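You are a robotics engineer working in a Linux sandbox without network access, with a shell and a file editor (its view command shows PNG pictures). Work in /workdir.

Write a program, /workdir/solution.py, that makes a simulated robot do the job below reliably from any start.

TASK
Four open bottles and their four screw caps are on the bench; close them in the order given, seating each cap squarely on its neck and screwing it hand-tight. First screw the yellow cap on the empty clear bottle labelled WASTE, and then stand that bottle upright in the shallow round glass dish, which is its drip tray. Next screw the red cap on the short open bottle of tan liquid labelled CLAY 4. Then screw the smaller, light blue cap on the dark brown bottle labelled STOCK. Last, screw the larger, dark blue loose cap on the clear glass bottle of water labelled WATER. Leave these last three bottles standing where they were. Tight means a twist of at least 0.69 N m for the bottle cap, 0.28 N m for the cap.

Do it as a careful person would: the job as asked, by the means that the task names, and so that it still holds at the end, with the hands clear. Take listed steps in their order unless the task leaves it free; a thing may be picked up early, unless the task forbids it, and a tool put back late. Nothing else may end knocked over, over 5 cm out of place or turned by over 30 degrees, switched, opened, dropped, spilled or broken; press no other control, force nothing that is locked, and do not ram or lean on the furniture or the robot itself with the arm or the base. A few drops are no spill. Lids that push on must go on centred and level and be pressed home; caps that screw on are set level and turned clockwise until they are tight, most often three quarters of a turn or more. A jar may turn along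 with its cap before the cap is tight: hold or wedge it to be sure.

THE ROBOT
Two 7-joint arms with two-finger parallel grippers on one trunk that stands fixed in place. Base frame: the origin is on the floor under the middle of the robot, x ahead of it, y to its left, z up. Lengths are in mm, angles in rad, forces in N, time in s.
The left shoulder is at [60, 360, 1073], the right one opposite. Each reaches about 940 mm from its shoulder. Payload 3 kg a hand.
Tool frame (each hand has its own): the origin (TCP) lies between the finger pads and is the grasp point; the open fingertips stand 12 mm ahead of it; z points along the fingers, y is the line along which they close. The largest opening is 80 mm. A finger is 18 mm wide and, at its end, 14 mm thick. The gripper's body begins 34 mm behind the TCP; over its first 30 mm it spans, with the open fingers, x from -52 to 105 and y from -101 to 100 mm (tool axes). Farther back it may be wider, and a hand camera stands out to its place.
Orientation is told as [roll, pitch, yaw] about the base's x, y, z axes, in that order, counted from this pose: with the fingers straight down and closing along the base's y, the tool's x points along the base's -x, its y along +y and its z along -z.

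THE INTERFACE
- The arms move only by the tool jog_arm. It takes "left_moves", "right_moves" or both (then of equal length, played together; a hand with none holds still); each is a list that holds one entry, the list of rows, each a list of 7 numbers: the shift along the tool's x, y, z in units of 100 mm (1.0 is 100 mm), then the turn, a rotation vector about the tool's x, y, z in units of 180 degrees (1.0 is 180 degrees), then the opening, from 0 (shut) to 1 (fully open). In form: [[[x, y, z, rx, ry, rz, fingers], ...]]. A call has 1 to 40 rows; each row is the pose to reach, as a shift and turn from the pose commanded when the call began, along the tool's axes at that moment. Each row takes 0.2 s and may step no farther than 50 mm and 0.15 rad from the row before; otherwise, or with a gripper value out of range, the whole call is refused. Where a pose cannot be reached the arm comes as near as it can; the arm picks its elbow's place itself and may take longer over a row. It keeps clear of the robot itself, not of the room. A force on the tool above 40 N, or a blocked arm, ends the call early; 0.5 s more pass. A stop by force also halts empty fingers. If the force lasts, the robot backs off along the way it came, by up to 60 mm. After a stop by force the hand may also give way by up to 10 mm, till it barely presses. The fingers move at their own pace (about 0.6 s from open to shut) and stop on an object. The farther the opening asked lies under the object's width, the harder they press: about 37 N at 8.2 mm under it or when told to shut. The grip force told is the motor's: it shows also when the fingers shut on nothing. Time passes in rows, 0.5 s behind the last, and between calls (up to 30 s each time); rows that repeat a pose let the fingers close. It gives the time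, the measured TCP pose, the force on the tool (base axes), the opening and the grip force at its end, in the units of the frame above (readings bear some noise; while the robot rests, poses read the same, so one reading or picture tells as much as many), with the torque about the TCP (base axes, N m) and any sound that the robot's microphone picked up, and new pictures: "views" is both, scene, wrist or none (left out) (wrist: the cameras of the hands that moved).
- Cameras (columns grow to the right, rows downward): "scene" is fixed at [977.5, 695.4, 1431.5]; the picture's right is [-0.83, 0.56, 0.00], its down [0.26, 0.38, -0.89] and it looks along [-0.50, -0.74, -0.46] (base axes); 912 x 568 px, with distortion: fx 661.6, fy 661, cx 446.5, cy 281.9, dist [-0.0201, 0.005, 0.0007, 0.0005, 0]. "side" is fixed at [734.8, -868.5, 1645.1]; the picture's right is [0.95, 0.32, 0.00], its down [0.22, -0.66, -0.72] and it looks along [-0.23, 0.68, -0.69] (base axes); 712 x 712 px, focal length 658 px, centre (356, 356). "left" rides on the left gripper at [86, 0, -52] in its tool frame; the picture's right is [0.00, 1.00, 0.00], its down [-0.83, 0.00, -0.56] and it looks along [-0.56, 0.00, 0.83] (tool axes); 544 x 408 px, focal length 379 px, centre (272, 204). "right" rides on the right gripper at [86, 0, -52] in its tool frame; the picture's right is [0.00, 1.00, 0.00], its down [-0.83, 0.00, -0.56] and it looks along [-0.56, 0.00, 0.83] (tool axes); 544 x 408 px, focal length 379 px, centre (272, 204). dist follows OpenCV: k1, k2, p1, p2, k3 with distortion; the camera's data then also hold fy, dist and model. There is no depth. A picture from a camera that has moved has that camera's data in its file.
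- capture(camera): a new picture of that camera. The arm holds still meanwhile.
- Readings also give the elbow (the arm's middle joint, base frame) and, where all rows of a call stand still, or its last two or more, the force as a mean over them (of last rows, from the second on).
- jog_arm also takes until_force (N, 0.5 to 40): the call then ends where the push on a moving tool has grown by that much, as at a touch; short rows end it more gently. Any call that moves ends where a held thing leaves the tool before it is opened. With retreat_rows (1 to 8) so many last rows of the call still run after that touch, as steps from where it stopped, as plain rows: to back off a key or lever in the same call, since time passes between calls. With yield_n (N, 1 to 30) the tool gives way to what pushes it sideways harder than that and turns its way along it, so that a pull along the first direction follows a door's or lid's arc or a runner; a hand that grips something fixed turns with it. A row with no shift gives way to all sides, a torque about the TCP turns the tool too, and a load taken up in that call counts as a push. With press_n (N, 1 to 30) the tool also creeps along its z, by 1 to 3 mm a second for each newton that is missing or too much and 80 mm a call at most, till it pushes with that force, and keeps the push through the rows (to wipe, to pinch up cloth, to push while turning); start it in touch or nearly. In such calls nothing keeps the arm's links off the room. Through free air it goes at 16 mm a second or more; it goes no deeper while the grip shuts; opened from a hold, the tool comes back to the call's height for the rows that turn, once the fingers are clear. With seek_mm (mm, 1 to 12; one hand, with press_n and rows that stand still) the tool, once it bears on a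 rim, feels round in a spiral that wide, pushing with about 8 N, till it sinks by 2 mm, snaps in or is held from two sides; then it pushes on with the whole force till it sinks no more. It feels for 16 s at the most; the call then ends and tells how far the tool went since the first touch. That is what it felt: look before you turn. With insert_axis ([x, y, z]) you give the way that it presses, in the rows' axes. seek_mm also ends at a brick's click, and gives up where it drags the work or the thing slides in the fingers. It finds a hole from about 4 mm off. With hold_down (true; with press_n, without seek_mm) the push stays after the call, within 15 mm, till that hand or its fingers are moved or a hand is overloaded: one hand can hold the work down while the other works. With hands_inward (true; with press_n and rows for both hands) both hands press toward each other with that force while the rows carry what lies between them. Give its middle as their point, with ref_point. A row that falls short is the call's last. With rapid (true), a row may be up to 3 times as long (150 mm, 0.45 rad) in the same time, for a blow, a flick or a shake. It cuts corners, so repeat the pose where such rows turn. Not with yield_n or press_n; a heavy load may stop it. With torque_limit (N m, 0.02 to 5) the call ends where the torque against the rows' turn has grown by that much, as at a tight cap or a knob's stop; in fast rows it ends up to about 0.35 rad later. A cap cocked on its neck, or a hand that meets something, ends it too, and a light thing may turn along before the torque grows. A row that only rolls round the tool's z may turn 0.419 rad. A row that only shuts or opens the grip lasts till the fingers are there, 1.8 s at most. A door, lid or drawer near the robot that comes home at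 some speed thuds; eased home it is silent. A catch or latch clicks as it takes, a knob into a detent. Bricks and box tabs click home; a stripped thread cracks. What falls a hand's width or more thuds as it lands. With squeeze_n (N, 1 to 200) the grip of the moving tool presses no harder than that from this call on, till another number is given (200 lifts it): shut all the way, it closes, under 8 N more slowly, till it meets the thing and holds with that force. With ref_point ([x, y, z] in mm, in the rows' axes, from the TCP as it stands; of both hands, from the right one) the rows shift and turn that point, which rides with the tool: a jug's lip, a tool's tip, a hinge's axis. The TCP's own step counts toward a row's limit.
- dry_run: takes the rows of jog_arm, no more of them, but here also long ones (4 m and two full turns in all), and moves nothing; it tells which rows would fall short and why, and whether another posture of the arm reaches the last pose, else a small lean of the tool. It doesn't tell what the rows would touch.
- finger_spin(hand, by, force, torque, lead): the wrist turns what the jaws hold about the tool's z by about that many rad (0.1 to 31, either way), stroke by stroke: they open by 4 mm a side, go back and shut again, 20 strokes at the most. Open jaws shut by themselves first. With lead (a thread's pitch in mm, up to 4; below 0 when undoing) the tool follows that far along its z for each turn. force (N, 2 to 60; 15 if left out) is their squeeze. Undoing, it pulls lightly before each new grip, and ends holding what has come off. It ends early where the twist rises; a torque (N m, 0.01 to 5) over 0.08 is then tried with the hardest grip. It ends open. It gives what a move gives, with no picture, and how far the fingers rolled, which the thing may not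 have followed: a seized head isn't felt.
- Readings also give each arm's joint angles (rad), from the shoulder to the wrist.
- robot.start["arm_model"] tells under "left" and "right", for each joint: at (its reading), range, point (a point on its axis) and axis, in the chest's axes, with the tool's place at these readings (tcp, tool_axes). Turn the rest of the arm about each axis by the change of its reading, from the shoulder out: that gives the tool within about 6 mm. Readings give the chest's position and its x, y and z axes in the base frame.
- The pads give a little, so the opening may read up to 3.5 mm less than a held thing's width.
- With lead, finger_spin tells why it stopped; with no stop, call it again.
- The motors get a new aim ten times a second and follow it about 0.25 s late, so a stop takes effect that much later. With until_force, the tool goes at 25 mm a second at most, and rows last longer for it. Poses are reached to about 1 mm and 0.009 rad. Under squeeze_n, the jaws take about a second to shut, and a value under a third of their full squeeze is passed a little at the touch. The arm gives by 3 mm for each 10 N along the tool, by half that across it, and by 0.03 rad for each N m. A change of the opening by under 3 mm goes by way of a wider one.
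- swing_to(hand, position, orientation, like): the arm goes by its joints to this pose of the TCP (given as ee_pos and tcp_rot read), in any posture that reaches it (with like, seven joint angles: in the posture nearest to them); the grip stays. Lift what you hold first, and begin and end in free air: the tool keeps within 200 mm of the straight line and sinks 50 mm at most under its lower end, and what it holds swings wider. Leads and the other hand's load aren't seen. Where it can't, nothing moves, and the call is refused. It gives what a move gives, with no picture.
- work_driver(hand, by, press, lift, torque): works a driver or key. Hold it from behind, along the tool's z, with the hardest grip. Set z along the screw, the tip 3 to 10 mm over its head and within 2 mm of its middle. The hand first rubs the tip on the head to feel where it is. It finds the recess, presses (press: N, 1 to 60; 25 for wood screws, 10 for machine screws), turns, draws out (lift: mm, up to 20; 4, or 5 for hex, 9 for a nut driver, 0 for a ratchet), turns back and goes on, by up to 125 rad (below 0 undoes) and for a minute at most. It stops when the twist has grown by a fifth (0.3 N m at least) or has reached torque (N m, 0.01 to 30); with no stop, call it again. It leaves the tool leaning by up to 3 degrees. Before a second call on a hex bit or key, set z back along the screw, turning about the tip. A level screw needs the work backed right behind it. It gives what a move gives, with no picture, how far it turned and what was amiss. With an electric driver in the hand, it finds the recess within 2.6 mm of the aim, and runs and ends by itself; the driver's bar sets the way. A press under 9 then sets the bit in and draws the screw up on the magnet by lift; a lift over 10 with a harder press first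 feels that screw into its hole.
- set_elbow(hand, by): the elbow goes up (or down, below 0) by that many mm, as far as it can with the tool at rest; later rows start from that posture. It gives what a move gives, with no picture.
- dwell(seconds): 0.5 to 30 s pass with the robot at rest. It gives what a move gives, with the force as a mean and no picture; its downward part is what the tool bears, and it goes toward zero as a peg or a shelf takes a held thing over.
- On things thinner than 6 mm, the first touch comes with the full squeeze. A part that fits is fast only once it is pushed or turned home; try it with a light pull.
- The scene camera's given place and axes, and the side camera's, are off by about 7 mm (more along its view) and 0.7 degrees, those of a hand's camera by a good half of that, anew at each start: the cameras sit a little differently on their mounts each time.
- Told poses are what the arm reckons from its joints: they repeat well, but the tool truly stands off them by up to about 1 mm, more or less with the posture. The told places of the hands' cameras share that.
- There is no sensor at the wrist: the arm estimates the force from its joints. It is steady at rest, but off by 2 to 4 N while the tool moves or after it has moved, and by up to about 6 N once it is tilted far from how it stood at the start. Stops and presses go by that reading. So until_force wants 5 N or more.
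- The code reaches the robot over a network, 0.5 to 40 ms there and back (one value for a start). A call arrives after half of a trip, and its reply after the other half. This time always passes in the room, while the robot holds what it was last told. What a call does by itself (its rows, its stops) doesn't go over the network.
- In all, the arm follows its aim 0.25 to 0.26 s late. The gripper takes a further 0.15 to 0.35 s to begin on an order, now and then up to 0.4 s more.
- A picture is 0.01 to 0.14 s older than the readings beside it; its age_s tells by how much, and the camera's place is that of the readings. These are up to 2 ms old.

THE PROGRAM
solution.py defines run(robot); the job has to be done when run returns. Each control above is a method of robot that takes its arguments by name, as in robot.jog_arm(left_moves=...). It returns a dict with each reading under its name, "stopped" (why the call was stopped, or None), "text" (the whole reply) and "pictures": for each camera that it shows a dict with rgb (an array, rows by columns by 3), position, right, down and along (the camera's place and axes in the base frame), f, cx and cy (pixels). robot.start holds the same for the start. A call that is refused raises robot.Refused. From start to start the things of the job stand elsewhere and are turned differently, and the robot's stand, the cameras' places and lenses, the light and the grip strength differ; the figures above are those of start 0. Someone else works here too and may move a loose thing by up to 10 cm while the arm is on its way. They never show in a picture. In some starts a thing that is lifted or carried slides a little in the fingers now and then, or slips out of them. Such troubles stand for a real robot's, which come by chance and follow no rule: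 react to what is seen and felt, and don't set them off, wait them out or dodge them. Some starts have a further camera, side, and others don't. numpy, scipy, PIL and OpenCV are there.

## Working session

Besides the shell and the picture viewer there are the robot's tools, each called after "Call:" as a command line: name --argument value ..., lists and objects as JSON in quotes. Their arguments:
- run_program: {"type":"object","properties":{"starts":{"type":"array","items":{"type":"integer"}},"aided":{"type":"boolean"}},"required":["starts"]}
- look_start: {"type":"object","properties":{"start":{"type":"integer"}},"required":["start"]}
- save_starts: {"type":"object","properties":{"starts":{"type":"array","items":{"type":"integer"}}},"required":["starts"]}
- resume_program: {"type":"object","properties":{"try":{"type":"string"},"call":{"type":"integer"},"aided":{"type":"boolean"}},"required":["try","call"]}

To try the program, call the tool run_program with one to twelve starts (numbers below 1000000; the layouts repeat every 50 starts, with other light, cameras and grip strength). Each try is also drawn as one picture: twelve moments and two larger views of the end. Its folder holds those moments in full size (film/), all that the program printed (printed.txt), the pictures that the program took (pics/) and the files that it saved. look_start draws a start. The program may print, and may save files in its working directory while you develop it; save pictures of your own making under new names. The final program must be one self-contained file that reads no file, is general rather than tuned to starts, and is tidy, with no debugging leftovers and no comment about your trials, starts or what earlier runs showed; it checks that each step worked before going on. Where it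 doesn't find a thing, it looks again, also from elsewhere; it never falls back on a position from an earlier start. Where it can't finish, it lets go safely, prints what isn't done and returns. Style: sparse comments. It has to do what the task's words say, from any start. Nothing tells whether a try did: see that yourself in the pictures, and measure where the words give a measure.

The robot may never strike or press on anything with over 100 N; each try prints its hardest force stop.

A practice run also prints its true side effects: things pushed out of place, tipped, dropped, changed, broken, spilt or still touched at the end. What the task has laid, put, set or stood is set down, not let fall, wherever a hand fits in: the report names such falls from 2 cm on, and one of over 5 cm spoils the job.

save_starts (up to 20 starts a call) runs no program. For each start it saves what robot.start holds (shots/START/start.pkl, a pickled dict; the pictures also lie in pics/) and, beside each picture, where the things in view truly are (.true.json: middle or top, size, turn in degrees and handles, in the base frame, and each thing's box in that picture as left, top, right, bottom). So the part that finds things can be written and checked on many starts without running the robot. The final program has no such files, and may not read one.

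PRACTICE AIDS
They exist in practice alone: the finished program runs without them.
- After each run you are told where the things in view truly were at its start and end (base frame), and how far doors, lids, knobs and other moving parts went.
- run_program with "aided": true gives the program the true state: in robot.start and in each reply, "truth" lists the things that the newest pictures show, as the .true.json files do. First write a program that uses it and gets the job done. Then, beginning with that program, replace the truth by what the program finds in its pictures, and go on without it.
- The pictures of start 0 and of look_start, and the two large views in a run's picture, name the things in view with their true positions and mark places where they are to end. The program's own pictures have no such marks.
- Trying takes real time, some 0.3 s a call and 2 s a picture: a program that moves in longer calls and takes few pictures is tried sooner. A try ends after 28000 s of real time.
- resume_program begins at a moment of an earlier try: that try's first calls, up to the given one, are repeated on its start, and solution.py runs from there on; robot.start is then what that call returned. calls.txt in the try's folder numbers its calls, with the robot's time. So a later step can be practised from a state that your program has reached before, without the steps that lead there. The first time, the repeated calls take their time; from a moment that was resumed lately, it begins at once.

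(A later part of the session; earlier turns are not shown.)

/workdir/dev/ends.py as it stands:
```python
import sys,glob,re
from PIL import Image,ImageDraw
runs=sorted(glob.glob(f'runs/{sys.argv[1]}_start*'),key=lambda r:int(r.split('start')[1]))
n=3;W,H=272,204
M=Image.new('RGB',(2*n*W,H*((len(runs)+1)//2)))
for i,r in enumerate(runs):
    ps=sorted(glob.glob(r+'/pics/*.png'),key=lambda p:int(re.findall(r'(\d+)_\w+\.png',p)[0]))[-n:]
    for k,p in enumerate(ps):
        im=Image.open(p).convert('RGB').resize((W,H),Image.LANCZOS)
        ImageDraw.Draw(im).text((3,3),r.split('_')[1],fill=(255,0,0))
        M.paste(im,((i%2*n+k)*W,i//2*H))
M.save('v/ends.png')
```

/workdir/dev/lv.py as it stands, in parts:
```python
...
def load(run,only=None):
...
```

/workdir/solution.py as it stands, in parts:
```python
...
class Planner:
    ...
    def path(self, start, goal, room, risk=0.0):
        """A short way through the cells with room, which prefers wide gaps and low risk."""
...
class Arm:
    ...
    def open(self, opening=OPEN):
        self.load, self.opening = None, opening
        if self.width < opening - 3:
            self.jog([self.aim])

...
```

Call:
run_program --starts '[5002,5106,5209,5311,5414,5515,5618,5720,5822,5924,6035,6126]'

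```text
start 5002: the program ran to its end; ended at 910 s after 476 calls; force stops 0; side effects: none; picture: runs/047_start5002/film.png
truly, at the start (base frame, mm): waste bottle middle [587.0, 4.0, 970.0], turned 16.0 degrees; petri dish middle [695.0, -542.0, 907.0], turned 50.0 degrees; sample bottle middle [770.0, 150.0, 957.0], turned -90.0 degrees; lab bottle middle [785.0, 52.0, 968.0], turned -178.0 degrees; water bottle middle [701.0, -208.0, 970.0], turned -80.0 degrees; bottle cap middle [630.0, 230.0, 915.0], turned -90.0 degrees; long capillary tube middle [873.0, -396.0, 1072.0]; bottle cap middle [700.0, 310.0, 913.0], turned -90.0 degrees; medium capillary tube middle [900.0, -280.0, 1072.0]; bottle cap middle [620.0, -230.0, 913.0], turned -90.0 degrees; green capillary tube middle [884.0, -343.0, 1037.0]; gas manifold middle [871.0, -265.0, 994.0], turned -90.0 degrees; cap middle [620.0, -110.0, 913.0], turned -90.0 degrees; vial head middle [897.0, -357.0, 995.0], turned -90.0 degrees; vial head middle [911.0, -297.0, 1000.0], turned -90.0 degrees; vial head middle [886.0, -418.0, 995.0], turned -90.0 degrees
truly, at the end (base frame, mm): waste bottle middle [694.0, -542.0, 974.0], turned -35.0 degrees; petri dish middle [695.0, -542.0, 907.0], turned 50.0 degrees; sample bottle middle [759.0, 149.0, 957.0], turned -98.0 degrees; lab bottle middle [785.0, 52.0, 968.0], turned 176.0 degrees; water bottle middle [698.0, -206.0, 970.0], turned -84.0 degrees
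truly, parts that move: centrifuge mains switch turns from -12 (shut) to 12 (open) degrees: -12 at the start, -12 to -12 on the way, -12 at the end; top drawer slides from 0 (shut) to 475 (open) mm: 0 at the start, 0 to 0 on the way, 0 at the end
The yellow cap is tight at about 1.31 N m.
The red cap is tight at about 1.54 N m.
The light blue cap is tight at about 0.60 N m.
The dark blue cap is tight at about 1.12 N m.
All four bottles are closed.

start 5106: the program ran to its end; ended at 936 s after 495 calls; force stops 0; side effects: none; picture: runs/047_start5106/film.png
truly, at the start (base frame, mm): waste bottle middle [642.0, 41.0, 970.0], turned 55.0 degrees; petri dish middle [731.0, -481.0, 907.0], turned -114.0 degrees; sample bottle middle [840.0, 135.0, 957.0], turned 77.0 degrees; lab bottle middle [750.0, -23.0, 968.0], turned -22.0 degrees; water bottle middle [816.0, -144.0, 970.0], turned -86.0 degrees; bottle cap middle [670.0, -230.0, 913.0], turned -90.0 degrees; bottle cap middle [680.0, 230.0, 915.0], turned -90.0 degrees; cap middle [670.0, -110.0, 913.0], turned -90.0 degrees; bottle cap middle [750.0, 310.0, 913.0], turned -90.0 degrees; long capillary tube middle [923.0, -396.0, 1072.0]
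truly, at the end (base frame, mm): waste bottle middle [731.0, -481.0, 974.0], turned -5.0 degrees; petri dish middle [731.0, -481.0, 907.0], turned -114.0 degrees; sample bottle middle [840.0, 135.0, 957.0], turned 75.0 degrees; lab bottle middle [752.0, -24.0, 968.0], turned -28.0 degrees; water bottle middle [819.0, -143.0, 970.0], turned -90.0 degrees
truly, parts that move: centrifuge mains switch turns from -12 (shut) to 12 (open) degrees: -12 at the start, -12 to -12 on the way, -12 at the end; centrifuge lid turns from 0 (shut) to 100 (open) degrees: -0 at the start, -0 to -0 on the way, -0 at the end
The yellow cap is tight at about 1.18 N m.
The red cap is tight at about 1.34 N m.
The light blue cap is tight at about 0.89 N m.
The dark blue cap is tight at about 0.99 N m.
All four bottles are closed.

start 5209: the program ran to its end; ended at 809 s after 387 calls; force stops 0; side effects: none; picture: runs/047_start5209/film.png
truly, at the start (base frame, mm): waste bottle middle [654.0, -19.0, 970.0], turned 142.0 degrees; petri dish middle [674.0, -568.0, 907.0], turned -172.0 degrees; sample bottle middle [643.0, 153.0, 957.0], turned -4.0 degrees; lab bottle middle [707.0, -134.0, 968.0], turned 157.0 degrees; water bottle middle [650.0, -321.0, 970.0], turned 150.0 degrees; bottle cap middle [570.0, -230.0, 913.0], turned -90.0 degrees; cap middle [570.0, -110.0, 913.0], turned -90.0 degrees; bottle cap middle [580.0, 230.0, 915.0], turned -90.0 degrees; medium capillary tube middle [850.0, -280.0, 1072.0]; long capillary tube middle [823.0, -396.0, 1072.0]; green capillary tube middle [834.0, -343.0, 1037.0]; bottle cap middle [650.0, 310.0, 913.0], turned -90.0 degrees; gas manifold middle [821.0, -265.0, 994.0], turned -90.0 degrees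; vial head middle [861.0, -297.0, 1000.0], turned -90.0 degrees; vial head middle [847.0, -357.0, 995.0], turned -90.0 degrees; vial head middle [869.0, -233.0, 998.0], turned -90.0 degrees
truly, at the end (base frame, mm): waste bottle middle [673.0, -568.0, 974.0], turned 90.0 degrees; petri dish middle [674.0, -568.0, 907.0], turned -172.0 degrees; sample bottle middle [643.0, 155.0, 957.0], turned -4.0 degrees; lab bottle middle [707.0, -134.0, 968.0], turned 157.0 degrees; water bottle middle [650.0, -319.0, 970.0], turned 146.0 degrees; bottle cap middle [643.0, 155.0, 1001.0], turned -36.0 degrees; centrifuge mains switch middle [746.0, 535.0, 941.0], turned to -12.0 degrees (shut -12.0, open 12.0)
truly, parts that move: centrifuge mains switch turns from -12 (shut) to 12 (open) degrees: -12 at the start, -12 to -12 on the way, -12 at the end; centrifuge stop button slides from 0 (shut) to 3 (open) mm: -0 at the start, -0 to -0 on the way, -0 at the end; centrifuge start button slides from 0 (shut) to 3 (open) mm: -0 at the start, -0 to -0 on the way, -0 at the end; centrifuge lid turns from 0 (shut) to 100 (open) degrees: -0 at the start, -0 to -0 on the way, -0 at the end; top drawer slides from 0 (shut) to 475 (open) mm: 0 at the start, 0 to 0 on the way, 0 at the end
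The yellow cap is tight at about 1.16 N m.
The red cap is tight at about 1.14 N m.
Trying again: the light blue cap slipped out of the fingers.
The light blue cap is tight at about 0.56 N m.
The dark blue cap is tight at about 1.13 N m.
All four bottles are closed.

start 5311: the program ran to its end; ended at 784 s after 389 calls; force stops 0; side effects: none; picture: runs/047_start5311/film.png
truly, at the start (base frame, mm): waste bottle middle [594.0, 126.0, 970.0], turned 69.0 degrees; petri dish middle [608.0, -504.0, 907.0], turned 88.0 degrees; sample bottle middle [710.0, 134.0, 957.0], turned -29.0 degrees; lab bottle middle [721.0, -110.0, 968.0], turned 63.0 degrees; water bottle middle [709.0, -303.0, 970.0], turned 46.0 degrees; bottle cap middle [620.0, -230.0, 913.0], turned -90.0 degrees; bottle cap middle [630.0, 230.0, 915.0], turned -90.0 degrees; cap middle [620.0, -110.0, 913.0], turned -90.0 degrees; long capillary tube middle [873.0, -396.0, 1072.0]; bottle cap middle [700.0, 310.0, 913.0], turned -90.0 degrees; medium capillary tube middle [900.0, -279.0, 1072.0]; green capillary tube middle [884.0, -343.0, 1037.0]; gas manifold middle [872.0, -265.0, 994.0], turned -90.0 degrees; vial head middle [897.0, -357.0, 995.0], turned -90.0 degrees; vial head middle [887.0, -418.0, 995.0], turned -90.0 degrees; vial head middle [911.0, -296.0, 1000.0], turned -90.0 degrees
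truly, at the end (base frame, mm): waste bottle middle [607.0, -505.0, 974.0], turned 8.0 degrees; petri dish middle [608.0, -504.0, 907.0], turned 88.0 degrees; sample bottle middle [709.0, 133.0, 957.0], turned -30.0 degrees; lab bottle middle [719.0, -112.0, 968.0], turned 58.0 degrees; water bottle middle [709.0, -303.0, 970.0], turned 46.0 degrees; bottle cap middle [607.0, -505.0, 1034.0], turned -110.0 degrees
truly, parts that move: centrifuge mains switch turns from -12 (shut) to 12 (open) degrees: -12 at the start, -12 to -12 on the way, -12 at the end
The yellow cap is tight at about 1.03 N m.
The red cap is tight at about 1.21 N m.
The light blue cap is tight at about 1.02 N m.
The dark blue cap is tight at about 1.04 N m.
All four bottles are closed.

start 5414: the program ran to its end; ended at 879 s after 446 calls; force stops 0; side effects: none; picture: runs/047_start5414/film.png
truly, at the start (base frame, mm): waste bottle middle [755.0, -9.0, 970.0], turned -65.0 degrees; petri dish middle [694.0, -577.0, 907.0], turned -59.0 degrees; sample bottle middle [755.0, 105.0, 957.0], turned -126.0 degrees; lab bottle middle [599.0, -71.0, 968.0], turned -76.0 degrees; water bottle middle [747.0, -361.0, 970.0], turned 131.0 degrees; bottle cap middle [630.0, 180.0, 915.0], turned -90.0 degrees; bottle cap middle [620.0, -280.0, 913.0], turned -90.0 degrees; bottle cap middle [700.0, 260.0, 913.0], turned -90.0 degrees; cap middle [620.0, -160.0, 913.0], turned -90.0 degrees; long capillary tube middle [873.0, -446.0, 1072.0]; green capillary tube middle [884.0, -393.0, 1037.0]; medium capillary tube middle [900.0, -330.0, 1072.0]; gas manifold middle [871.0, -315.0, 994.0], turned -90.0 degrees; vial head middle [897.0, -407.0, 995.0], turned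 -90.0 degrees; vial head middle [886.0, -468.0, 995.0], turned -90.0 degrees
truly, at the end (base frame, mm): waste bottle middle [694.0, -577.0, 974.0], turned -126.0 degrees; petri dish middle [694.0, -577.0, 907.0], turned -59.0 degrees; sample bottle middle [753.0, 106.0, 957.0], turned -128.0 degrees; lab bottle middle [600.0, -70.0, 968.0], turned -77.0 degrees; water bottle middle [747.0, -361.0, 970.0], turned 128.0 degrees
truly, parts that move: centrifuge mains switch turns from -12 (shut) to 12 (open) degrees: -12 at the start, -12 to -12 on the way, -12 at the end; centrifuge stop button slides from 0 (shut) to 3 (open) mm: -0 at the start, -0 to -0 on the way, -0 at the end; centrifuge lid turns from 0 (shut) to 100 (open) degrees: -0 at the start, -0 to -0 on the way, -0 at the end; top drawer slides from 0 (shut) to 475 (open) mm: 0 at the start, 0 to 0 on the way, 0 at the end
The yellow cap is tight at about 1.38 N m.
The red cap is tight at about 1.11 N m.
The light blue cap is tight at about 0.63 N m.
The dark blue cap is tight at about 1.08 N m.
All four bottles are closed.

start 5515: the program ran to its end; ended at 833 s after 424 calls; force stops 0; side effects: none; picture: runs/047_start5515/film.png
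truly, at the start (base frame, mm): waste bottle middle [638.0, -11.0, 970.0], turned 104.0 degrees; petri dish middle [776.0, -589.0, 907.0], turned -19.0 degrees; sample bottle middle [750.0, 97.0, 957.0], turned 174.0 degrees; lab bottle middle [782.0, -128.0, 968.0], turned -11.0 degrees; water bottle middle [647.0, -402.0, 970.0], turned 136.0 degrees; bottle cap middle [680.0, 180.0, 915.0], turned -90.0 degrees; bottle cap middle [750.0, 260.0, 913.0], turned -90.0 degrees; bottle cap middle [670.0, -280.0, 913.0], turned -90.0 degrees; cap middle [670.0, -160.0, 913.0], turned -90.0 degrees; tube cap middle [989.0, 220.0, 966.0], turned -90.0 degrees; tube cap middle [989.0, 260.0, 966.0], turned -90.0 degrees; tube cap middle [989.0, 300.0, 966.0], turned -90.0 degrees; sample tube middle [989.0, 220.0, 936.0], turned -90.0 degrees; long capillary tube middle [923.0, -446.0, 1072.0]; sample tube middle [989.0, 260.0, 936.0], turned -90.0 degrees; tube stand middle [970.0, 280.0, 915.0], turned -90.0 degrees
truly, at the end (base frame, mm): waste bottle middle [775.0, -588.0, 974.0], turned 56.0 degrees; petri dish middle [776.0, -589.0, 907.0], turned -19.0 degrees; sample bottle middle [750.0, 96.0, 957.0], turned 170.0 degrees; lab bottle middle [780.0, -129.0, 968.0], turned -12.0 degrees; water bottle middle [645.0, -403.0, 970.0], turned 126.0 degrees
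truly, parts that move: centrifuge mains switch turns from -12 (shut) to 12 (open) degrees: -12 at the start, -12 to -12 on the way, -12 at the end; centrifuge lid turns from 0 (shut) to 100 (open) degrees: -0 at the start, -0 to -0 on the way, -0 at the end
The yellow cap is tight at about 1.61 N m.
The red cap is tight at about 1.15 N m.
The light blue cap is tight at about 0.58 N m.
The dark blue cap is tight at about 1.19 N m.
All four bottles are closed.

start 5618: the program ran to its end; ended at 885 s after 487 calls; force stops 0; side effects: none; picture: runs/047_start5618/film.png
truly, at the start (base frame, mm): waste bottle middle [678.0, 174.0, 970.0], turned -145.0 degrees; petri dish middle [761.0, -115.0, 907.0], turned -1.0 degrees; sample bottle middle [777.0, 171.0, 957.0], turned 11.0 degrees; lab bottle middle [791.0, 37.0, 968.0], turned 162.0 degrees; water bottle middle [643.0, 24.0, 970.0], turned -5.0 degrees; bottle cap middle [630.0, 280.0, 915.0], turned -90.0 degrees; bottle cap middle [700.0, 360.0, 913.0], turned -90.0 degrees; cap middle [620.0, -60.0, 913.0], turned -90.0 degrees; bottle cap middle [620.0, -180.0, 913.0], turned -90.0 degrees; tube cap middle [939.0, 320.0, 966.0], turned -90.0 degrees; tube cap middle [939.0, 360.0, 966.0], turned -90.0 degrees; tube cap middle [939.0, 400.0, 966.0], turned -90.0 degrees; centrifuge mains switch middle [796.0, 585.0, 941.0], turned to -12.0 degrees (shut -12.0, open 12.0); sample tube middle [939.0, 320.0, 936.0], turned -90.0 degrees; sample tube middle [939.0, 360.0, 936.0], turned -90.0 degrees; tube stand middle [920.0, 380.0, 915.0], turned -90.0 degrees
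truly, at the end (base frame, mm): waste bottle middle [761.0, -116.0, 974.0], turned -166.0 degrees; petri dish middle [761.0, -115.0, 907.0], turned -2.0 degrees; sample bottle middle [778.0, 170.0, 957.0], turned 8.0 degrees; lab bottle middle [793.0, 37.0, 968.0], turned 161.0 degrees; water bottle middle [642.0, 25.0, 970.0], turned -6.0 degrees
truly, parts that move: centrifuge mains switch turns from -12 (shut) to 12 (open) degrees: -12 at the start, -12 to -12 on the way, -12 at the end; top drawer slides from 0 (shut) to 475 (open) mm: 0 at the start, 0 to 0 on the way, 0 at the end
The yellow cap is tight at about 1.30 N m.
The red cap is tight at about 1.47 N m.
The light blue cap is tight at about 0.86 N m.
The dark blue cap is tight at about 1.14 N m.
All four bottles are closed.

start 5720: the program ran to its end; ended at 789 s after 393 calls; force stops 0; side effects: none; picture: runs/047_start5720/film.png
truly, at the start (base frame, mm): waste bottle middle [585.0, 84.0, 970.0], turned -18.0 degrees; petri dish middle [714.0, -465.0, 907.0], turned 146.0 degrees; sample bottle middle [753.0, 137.0, 957.0], turned 58.0 degrees; lab bottle middle [783.0, -31.0, 968.0], turned -177.0 degrees; water bottle middle [637.0, -337.0, 970.0], turned 114.0 degrees; bottle cap middle [630.0, 230.0, 915.0], turned -90.0 degrees; bottle cap middle [620.0, -230.0, 913.0], turned -90.0 degrees; cap middle [620.0, -110.0, 913.0], turned -90.0 degrees; bottle cap middle [700.0, 310.0, 913.0], turned -90.0 degrees; long capillary tube middle [873.0, -396.0, 1072.0]; medium capillary tube middle [900.0, -279.0, 1072.0]; green capillary tube middle [884.0, -343.0, 1037.0]; gas manifold middle [872.0, -265.0, 994.0], turned -90.0 degrees; tube cap middle [939.0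, 270.0, 966.0], turned -90.0 degrees; vial head middle [897.0, -357.0, 995.0], turned -90.0 degrees; vial head middle [911.0, -296.0, 1000.0], turned -90.0 degrees
truly, at the end (base frame, mm): waste bottle middle [714.0, -465.0, 974.0], turned -75.0 degrees; petri dish middle [714.0, -465.0, 907.0], turned 146.0 degrees; sample bottle middle [751.0, 137.0, 957.0], turned 53.0 degrees; lab bottle middle [782.0, -29.0, 968.0], turned -177.0 degrees; water bottle middle [639.0, -339.0, 970.0], turned 102.0 degrees
truly, parts that move: centrifuge mains switch turns from -12 (shut) to 12 (open) degrees: -12 at the start, -12 to -12 on the way, -12 at the end; centrifuge lid turns from 0 (shut) to 100 (open) degrees: -0 at the start, -0 to -0 on the way, -0 at the end; top drawer slides from 0 (shut) to 475 (open) mm: 0 at the start, 0 to 0 on the way, 0 at the end
The yellow cap is tight at about 1.13 N m.
The red cap is tight at about 1.17 N m.
The light blue cap is tight at about 0.59 N m.
The dark blue cap is tight at about 1.06 N m.
All four bottles are closed.

start 5822: the program ran to its end; ended at 806 s after 408 calls; force stops 0; side effects: none; picture: runs/047_start5822/film.png
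truly, at the start (base frame, mm): waste bottle middle [605.0, 14.0, 970.0], turned 108.0 degrees; petri dish middle [591.0, -412.0, 907.0], turned -77.0 degrees; sample bottle middle [740.0, 106.0, 957.0], turned -16.0 degrees; lab bottle middle [582.0, 114.0, 968.0], turned 177.0 degrees; water bottle middle [696.0, -245.0, 970.0], turned 158.0 degrees; bottle cap middle [580.0, 230.0, 915.0], turned -90.0 degrees; bottle cap middle [650.0, 310.0, 913.0], turned -90.0 degrees; tube cap middle [889.0, 270.0, 966.0], turned -90.0 degrees; tube cap middle [889.0, 310.0, 966.0], turned -90.0 degrees; tube cap middle [889.0, 350.0, 966.0], turned -90.0 degrees; sample tube middle [889.0, 270.0, 936.0], turned -90.0 degrees; sample tube middle [889.0, 310.0, 936.0], turned -90.0 degrees; tube cap middle [889.0, 390.0, 966.0], turned -90.0 degrees; tube stand middle [870.0, 330.0, 915.0], turned -90.0 degrees; bottle cap middle [570.0, -230.0, 913.0], turned -90.0 degrees; sample tube middle [889.0, 350.0, 936.0], turned -90.0 degrees
truly, at the end (base frame, mm): waste bottle middle [591.0, -412.0, 974.0], turned 54.0 degrees; petri dish middle [591.0, -412.0, 907.0], turned -77.0 degrees; sample bottle middle [741.0, 106.0, 957.0], turned -20.0 degrees; lab bottle middle [645.0, 132.0, 968.0], turned 173.0 degrees; water bottle middle [697.0, -243.0, 970.0], turned 149.0 degrees; bottle cap middle [591.0, -412.0, 1034.0], turned -111.0 degrees
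truly, parts that move: centrifuge mains switch turns from -12 (shut) to 12 (open) degrees: -12 at the start, -12 to -12 on the way, -12 at the end; centrifuge stop button slides from 0 (shut) to 3 (open) mm: -0 at the start, -0 to -0 on the way, -0 at the end; centrifuge start button slides from 0 (shut) to 3 (open) mm: -0 at the start, -0 to -0 on the way, -0 at the end; top drawer slides from 0 (shut) to 475 (open) mm: 0 at the start, 0 to 0 on the way, 0 at the end
The yellow cap is tight at about 1.10 N m.
The red cap is tight at about 1.35 N m.
The light blue cap is tight at about 0.60 N m.
The dark blue cap is tight at about 1.00 N m.
All four bottles are closed.

start 5924: the program ran to its end; ended at 783 s after 388 calls; force stops 0; side effects: none; picture: runs/047_start5924/film.png
truly, at the start (base frame, mm): waste bottle middle [665.0, 112.0, 970.0], turned 160.0 degrees; petri dish middle [657.0, -456.0, 907.0], turned -101.0 degrees; sample bottle middle [770.0, 150.0, 957.0], turned -90.0 degrees; lab bottle middle [702.0, -40.0, 968.0], turned -97.0 degrees; water bottle middle [745.0, -197.0, 970.0], turned 122.0 degrees; bottle cap middle [630.0, 230.0, 915.0], turned -90.0 degrees; bottle cap middle [620.0, -230.0, 913.0], turned -90.0 degrees; cap middle [620.0, -110.0, 913.0], turned -90.0 degrees; bottle cap middle [700.0, 310.0, 913.0], turned -90.0 degrees; medium capillary tube middle [900.0, -280.0, 1072.0]; long capillary tube middle [873.0, -396.0, 1072.0]
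truly, at the end (base frame, mm): waste bottle middle [656.0, -455.0, 974.0], turned 103.0 degrees; petri dish middle [657.0, -456.0, 907.0], turned -101.0 degrees; sample bottle middle [769.0, 149.0, 957.0], turned -92.0 degrees; lab bottle middle [704.0, -38.0, 968.0], turned -108.0 degrees; water bottle middle [746.0, -194.0, 970.0], turned 121.0 degrees
truly, parts that move: centrifuge mains switch turns from -12 (shut) to 12 (open) degrees: -12 at the start, -12 to -12 on the way, -12 at the end; top drawer slides from 0 (shut) to 475 (open) mm: 0 at the start, 0 to 0 on the way, 0 at the end
The yellow cap is tight at about 1.38 N m.
The red cap is tight at about 1.27 N m.
The light blue cap is tight at about 0.90 N m.
The dark blue cap is tight at about 1.07 N m.
All four bottles are closed.

start 6035: the program ran to its end; ended at 829 s after 433 calls; force stops 0; side effects: none; picture: runs/047_start6035/film.png
truly, at the start (base frame, mm): waste bottle middle [615.0, 3.0, 970.0], turned 14.0 degrees; petri dish middle [657.0, -396.0, 907.0], turned -69.0 degrees; sample bottle middle [536.0, 114.0, 957.0], turned -17.0 degrees; lab bottle middle [657.0, -101.0, 968.0], turned -167.0 degrees; water bottle middle [700.0, -204.0, 970.0], turned -61.0 degrees; bottle cap middle [570.0, -230.0, 913.0], turned -90.0 degrees; long capillary tube middle [823.0, -396.0, 1072.0]; bottle cap middle [580.0, 230.0, 915.0], turned -90.0 degrees; green capillary tube middle [834.0, -343.0, 1037.0]; bottle cap middle [650.0, 310.0, 913.0], turned -90.0 degrees; medium capillary tube middle [850.0, -279.0, 1072.0]; gas manifold middle [822.0, -265.0, 994.0], turned -90.0 degrees; cap middle [570.0, -110.0, 913.0], turned -90.0 degrees; tube cap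 middle [889.0, 270.0, 966.0], turned -90.0 degrees; vial head middle [837.0, -418.0, 995.0], turned -90.0 degrees; vial head middle [847.0, -357.0, 995.0], turned -90.0 degrees
truly, at the end (base frame, mm): waste bottle middle [657.0, -396.0, 974.0], turned -24.0 degrees; petri dish middle [657.0, -396.0, 907.0], turned -69.0 degrees; sample bottle middle [529.0, 108.0, 957.0], turned -18.0 degrees; lab bottle middle [658.0, -99.0, 968.0], turned -171.0 degrees; water bottle middle [702.0, -202.0, 970.0], turned -63.0 degrees
truly, parts that move: centrifuge mains switch turns from -12 (shut) to 12 (open) degrees: -12 at the start, -12 to -12 on the way, -12 at the end; centrifuge stop button slides from 0 (shut) to 3 (open) mm: -0 at the start, -0 to -0 on the way, -0 at the end; centrifuge start button slides from 0 (shut) to 3 (open) mm: -0 at the start, -0 to -0 on the way, -0 at the end; top drawer slides from 0 (shut) to 475 (open) mm: 0 at the start, 0 to 0 on the way, 0 at the end
The yellow cap is tight at about 1.15 N m.
The red cap is tight at about 1.32 N m.
The light blue cap is tight at about 0.78 N m.
The dark blue cap is tight at about 1.06 N m.
All four bottles are closed.

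start 6126: the program ran to its end; ended at 886 s after 454 calls; force stops 0; side effects: none; picture: runs/047_start6126/film.png
truly, at the start (base frame, mm): waste bottle middle [610.0, 23.0, 970.0], turned 69.0 degrees; petri dish middle [734.0, -612.0, 907.0], turned -119.0 degrees; sample bottle middle [777.0, 38.0, 957.0], turned -102.0 degrees; lab bottle middle [728.0, -104.0, 968.0], turned -54.0 degrees; water bottle middle [750.0, -261.0, 970.0], turned -67.0 degrees; bottle cap middle [630.0, 180.0, 915.0], turned -90.0 degrees; bottle cap middle [620.0, -280.0, 913.0], turned -90.0 degrees; long capillary tube middle [873.0, -446.0, 1072.0]; bottle cap middle [700.0, 260.0, 913.0], turned -90.0 degrees; medium capillary tube middle [900.0, -330.0, 1072.0]; green capillary tube middle [884.0, -393.0, 1037.0]; cap middle [620.0, -160.0, 913.0], turned -90.0 degrees; gas manifold middle [871.0, -315.0, 994.0], turned -90.0 degrees; vial head middle [897.0, -407.0, 995.0], turned -90.0 degrees; vial head middle [886.0, -468.0, 995.0], turned -90.0 degrees; vial head middle [910.0, -347.0, 1000.0], turned -90.0 degrees
truly, at the end (base frame, mm): waste bottle middle [733.0, -612.0, 974.0], turned 1.0 degrees; petri dish middle [734.0, -612.0, 907.0], turned -119.0 degrees; sample bottle middle [778.0, 38.0, 957.0], turned -116.0 degrees; lab bottle middle [726.0, -105.0, 968.0], turned -55.0 degrees; water bottle middle [749.0, -261.0, 970.0], turned -70.0 degrees
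truly, parts that move: centrifuge mains switch turns from -12 (shut) to 12 (open) degrees: -12 at the start, -12 to -12 on the way, -12 at the end; centrifuge stop button slides from 0 (shut) to 3 (open) mm: -0 at the start, -0 to -0 on the way, -0 at the end
The yellow cap is tight at about 1.31 N m.
The red cap is tight at about 1.11 N m.
The light blue cap is tight at about 0.64 N m.
The dark blue cap is tight at about 1.16 N m.
All four bottles are closed.
```

```bash
cd /workdir && cmp solution.py dev/final_candidate_4.py && echo same && python3 dev/ends.py 047; ls; ls -d */047* 2>/dev/null; cat dev/pm.py; wc -l solution.py
```

```text
same
__pycache__
build.sh
dev
lg.sh
mont.py
pics
runs
shots
solution.py
src
start0
summ.py
v
runs/047_start5002
runs/047_start5106
runs/047_start5209
runs/047_start5311
runs/047_start5414
runs/047_start5515
runs/047_start5618
runs/047_start5720
runs/047_start5822
runs/047_start5924
runs/047_start6035
runs/047_start6126
import sys,glob,re
from PIL import Image,ImageDraw
r,a,b=sys.argv[1],int(sys.argv[2]),int(sys.argv[3])
num=lambda p:int(re.findall(r'(\d+)_\w+\.png',p)[0])
ps=[p for p in sorted(glob.glob(f'runs/{r}/pics/*.png'),key=num) if a<=num(p)<=b]
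c=6;W,H=272,204
M=Image.new('RGB',(c*W,H*((len(ps)+c-1)//c)))
for i,p in enumerate(ps):
    im=Image.open(p).convert('RGB').resize((W,H),Image.LANCZOS)
    ImageDraw.Draw(im).text((3,3),p.split('/')[-1],fill=(255,0,0))
    M.paste(im,(i%c*W,i//c*H))
M.save('v/pm.png')
1954 solution.py
```

View /workdir/v/ends.png

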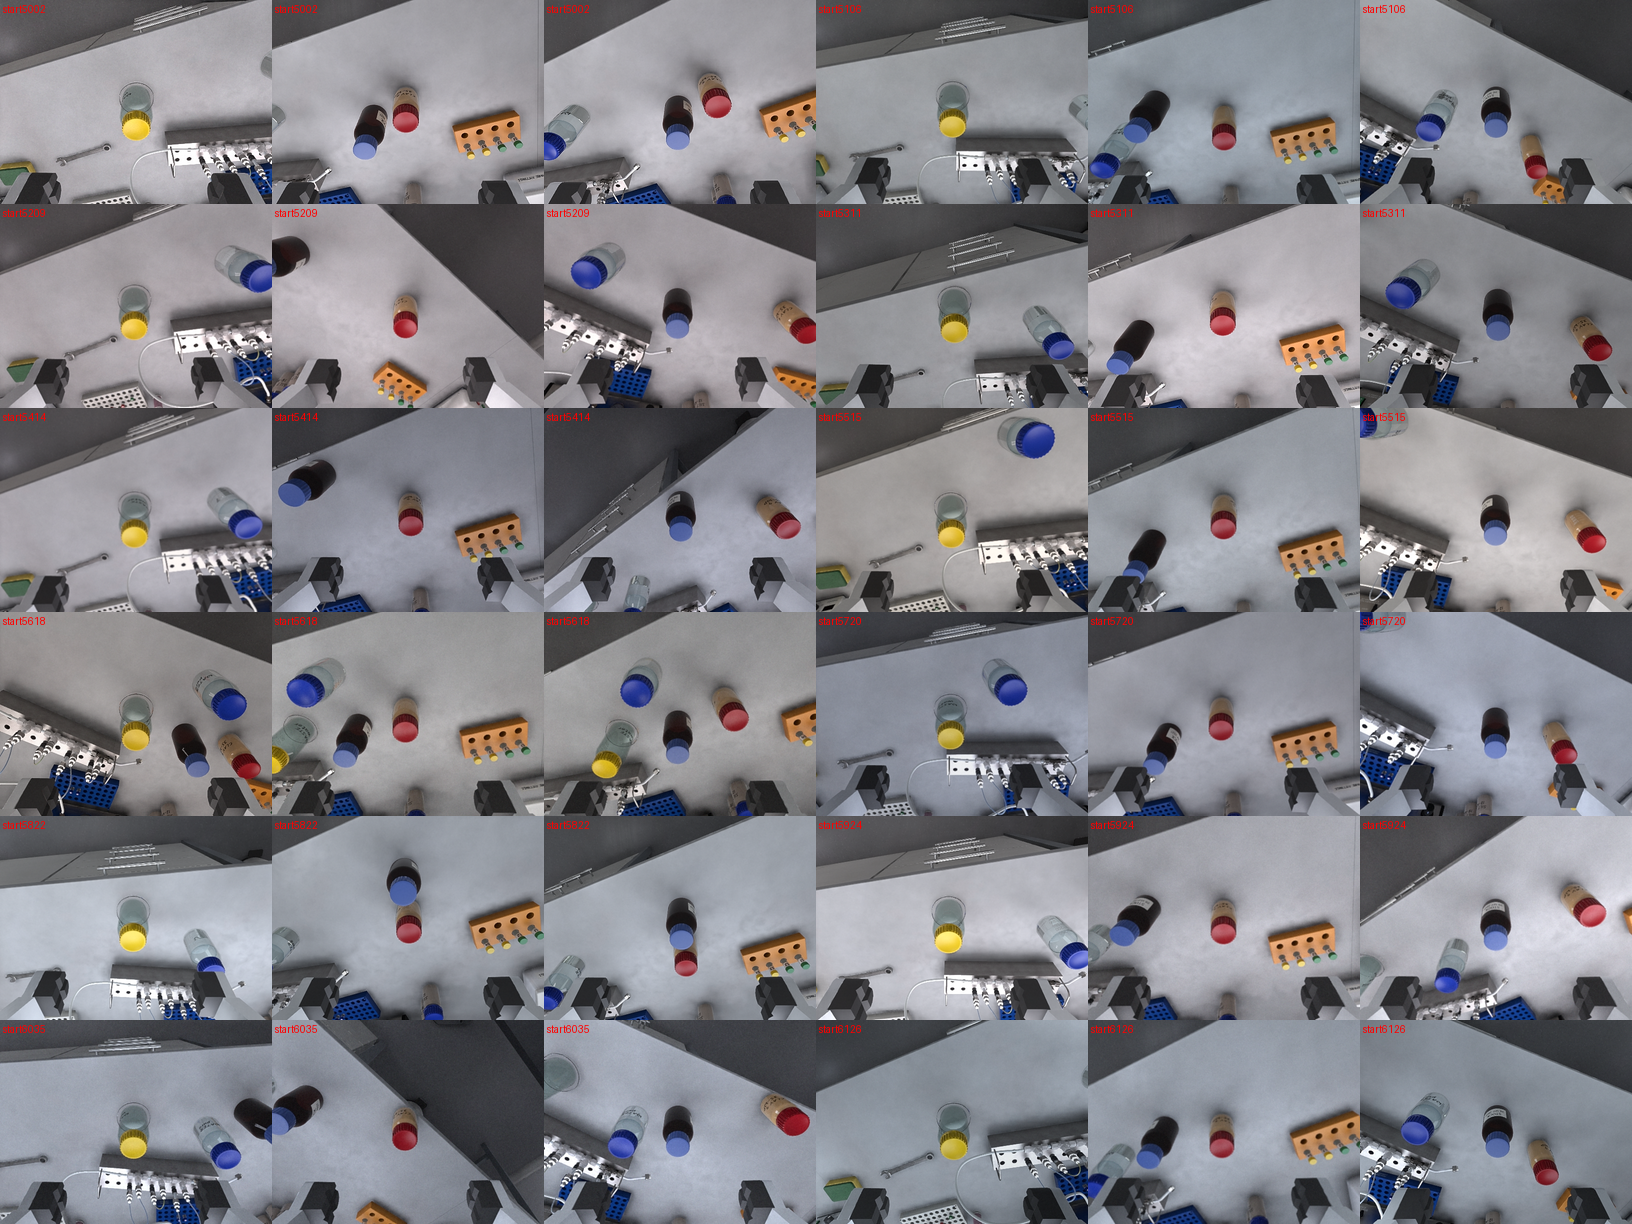

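```bash
cd /workdir && ls runs/047_start5822 runs/047_start5822/film; ls runs/047_start5822/pics | grep png | tr '\n' ' '; echo; cat runs/047_start5822/printed.txt; wc -l runs/047_start5822/calls.txt; cut -c1-110 runs/047_start5822/calls.txt | head -20
```

```text
runs/047_start5822:
calls.txt
film
film.png
pics
printed.txt
solution.py

runs/047_start5822/film:
00_0s.png
01_22s.png
02_61s.png
03_89s.png
04_139s.png
05_182s.png
06_255s.png
07_324s.png
08_452s.png
09_562s.png
10_737s.png
11_806s.png
000_left.png 000_right.png 000_scene.png 000_side.png 003_left.png 006_left.png 009_left.png 011_left.png 015_right.png 017_right.png 021_right.png 023_right.png 026_right.png 028_right.png 031_right.png 037_left.png 039_left.png 042_left.png 044_left.png 047_left.png 051_left.png 055_right.png 059_left.png 065_left.png 081_left.png 084_left.png 089_right.png 138_left.png 140_left.png 144_right.png 147_right.png 151_right.png 155_right.png 161_right.png 163_right.png 167_left.png 172_left.png 189_right.png 195_left.png 198_left.png 202_left.png 205_left.png 211_left.png 216_right.png 268_left.png 270_left.png 272_left.png 276_left.png 280_left.png 286_left.png 290_right.png 293_left.png 295_left.png 300_left.png 321_right.png 326_left.png 330_right.png 370_left.png 375_right.png 377_right.png 383_right.png 399_left.png 403_right.png 409_left.png 449_right.png 451_right.png 455_left.png 457_left.png 
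The yellow cap is tight at about 1.10 N m.
The red cap is tight at about 1.35 N m.
The light blue cap is tight at about 0.60 N m.
The dark blue cap is tight at about 1.00 N m.
All four bottles are closed.
408 runs/047_start5822/calls.txt
1 2.5 s jog_arm
2 4.2 s jog_arm
3 5.2 s jog_arm
4 7.3 s jog_arm
5 9.0 s jog_arm
6 10.3 s jog_arm
7 11.3 s jog_arm
8 12.4 s jog_arm
9 13.3 s jog_arm
10 16.7 s jog_arm
11 18.8 s jog_arm
12 19.8 s jog_arm
13 21.1 s jog_arm
14 22.1 s jog_arm
15 31.0 s jog_arm
16 31.9 s jog_arm
17 35.5 s jog_arm
18 36.4 s jog_arm
19 37.8 s jog_arm
20 38.7 s jog_arm
```

View /workdir/runs/047_start5822/film.png

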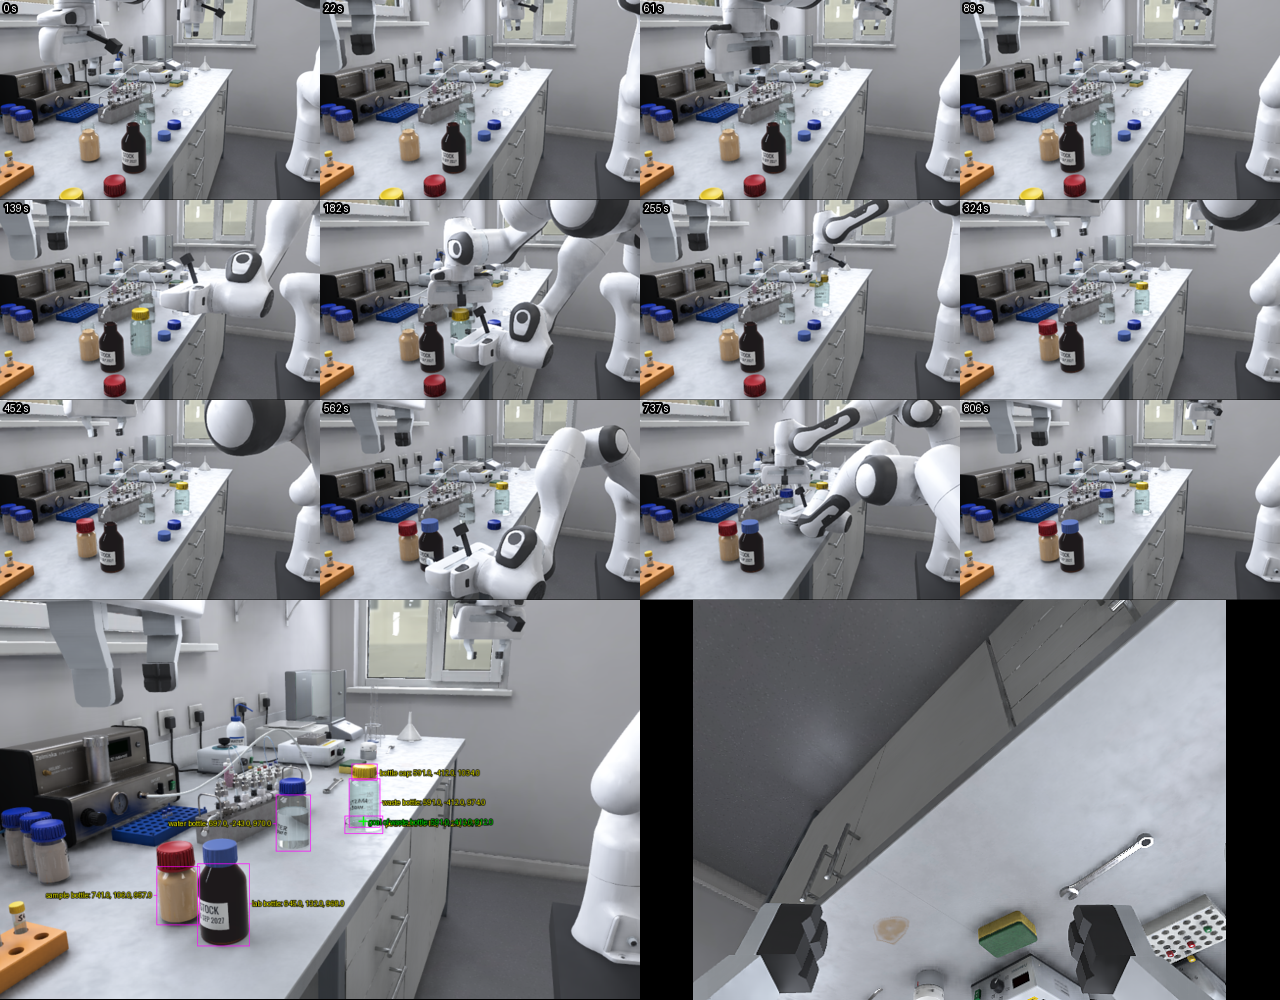

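```bash
cd /workdir && python3 dev/pm.py 047_start5822 0 165
```

```text
(no output)
```

View /workdir/v/pm.png

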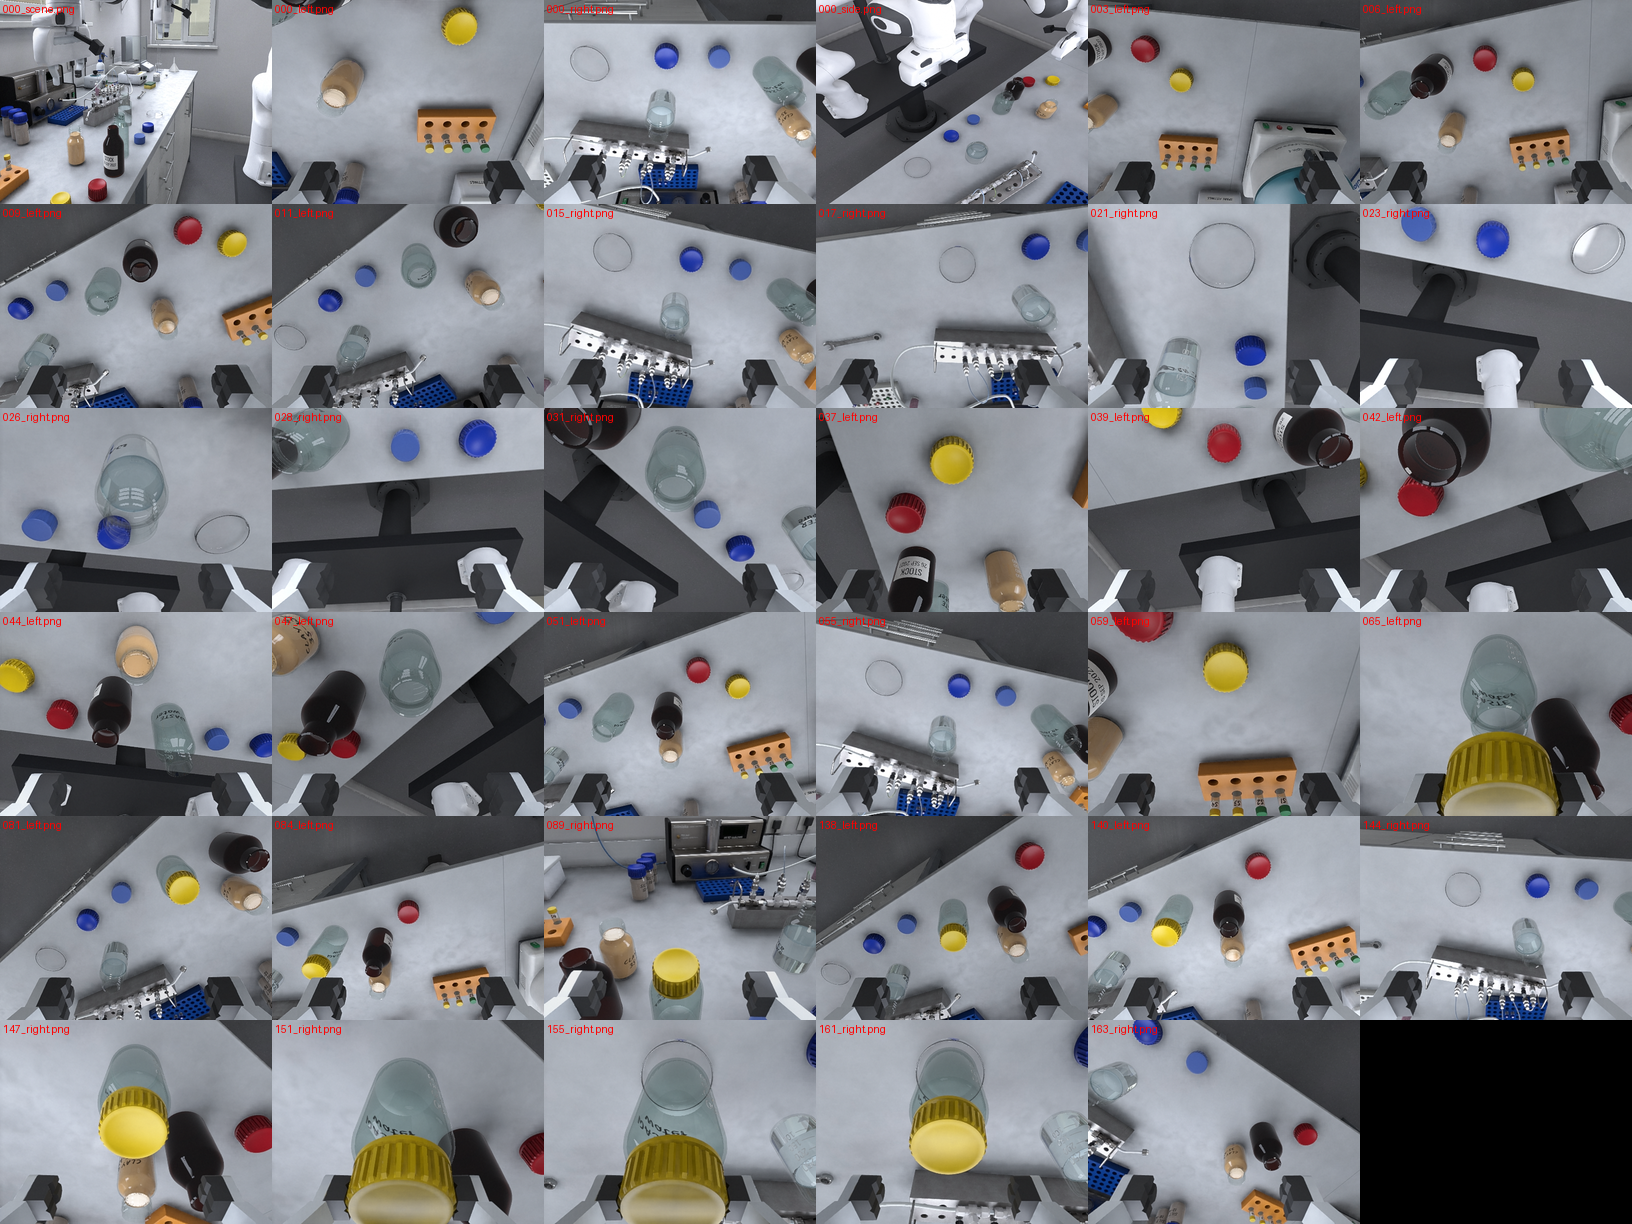

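```bash
cd /workdir && sed -n 36,50p runs/047_start5822/calls.txt; for n in 037 039 042 044 047; do python3 - <<E
import json,numpy as np,os
p='runs/047_start5822/pics/${n}_left.json'
if os.path.exists(p):
    d=json.load(open(p)); 
    pos=np.array(d['position']);r=np.array(d['right']);dn=np.array(d['down']);al=np.array(d['along'])
    x=-0.83*dn-0.56*al; z=-0.56*dn+0.83*al
    tcp=pos-86*x+52*z
    print('${n}',np.round(pos),'tcp',np.round(tcp),'z',np.round(z,2))
else: print('no json',p)
E
done; ls runs/047_start5822/pics | head -12; grep -n "BOTTLES\|STOCK\|stock" solution.py | head
```

```text
36 69.0 s jog_arm
37 78.8 s jog_arm
38 80.5 s jog_arm
39 81.5 s jog_arm
40 84.1 s jog_arm
41 86.2 s jog_arm
42 87.1 s jog_arm
43 89.4 s jog_arm
44 92.1 s jog_arm
45 93.0 s jog_arm
46 100.2 s jog_arm
47 101.9 s jog_arm
48 107.1 s jog_arm
49 108.0 s jog_arm
50 109.5 s jog_arm
037 [ 652.  396. 1147.] tcp [ 651.  310. 1095.] z [ 0.   -0.01 -1.  ]
039 [ 666.  212. 1232.] tcp [ 581.  229. 1180.] z [-0. -0. -1.]
042 [ 663.   81. 1147.] tcp [ 584.  114. 1095.] z [-0. -0. -1.]
044 [ 825.  122. 1232.] tcp [ 740.  106. 1181.] z [-0. -0. -1.]
047 [ 666.  -50. 1192.] tcp [ 608.   13. 1141.] z [-0.  0. -1.]
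000_left.json
000_left.png
000_right.json
000_right.png
000_scene.json
000_scene.png
000_side.json
000_side.png
003_left.json
003_left.png
006_left.json
006_left.png
33:    'STOCK bottle': Kind(35, 136, ((0.04, 1.0), (-0.15, 0.15), (0.0, 0.42)),
1452:         ('light blue cap', 'STOCK bottle', 0.28), ('dark blue cap', 'WATER bottle', 0.69)]
```

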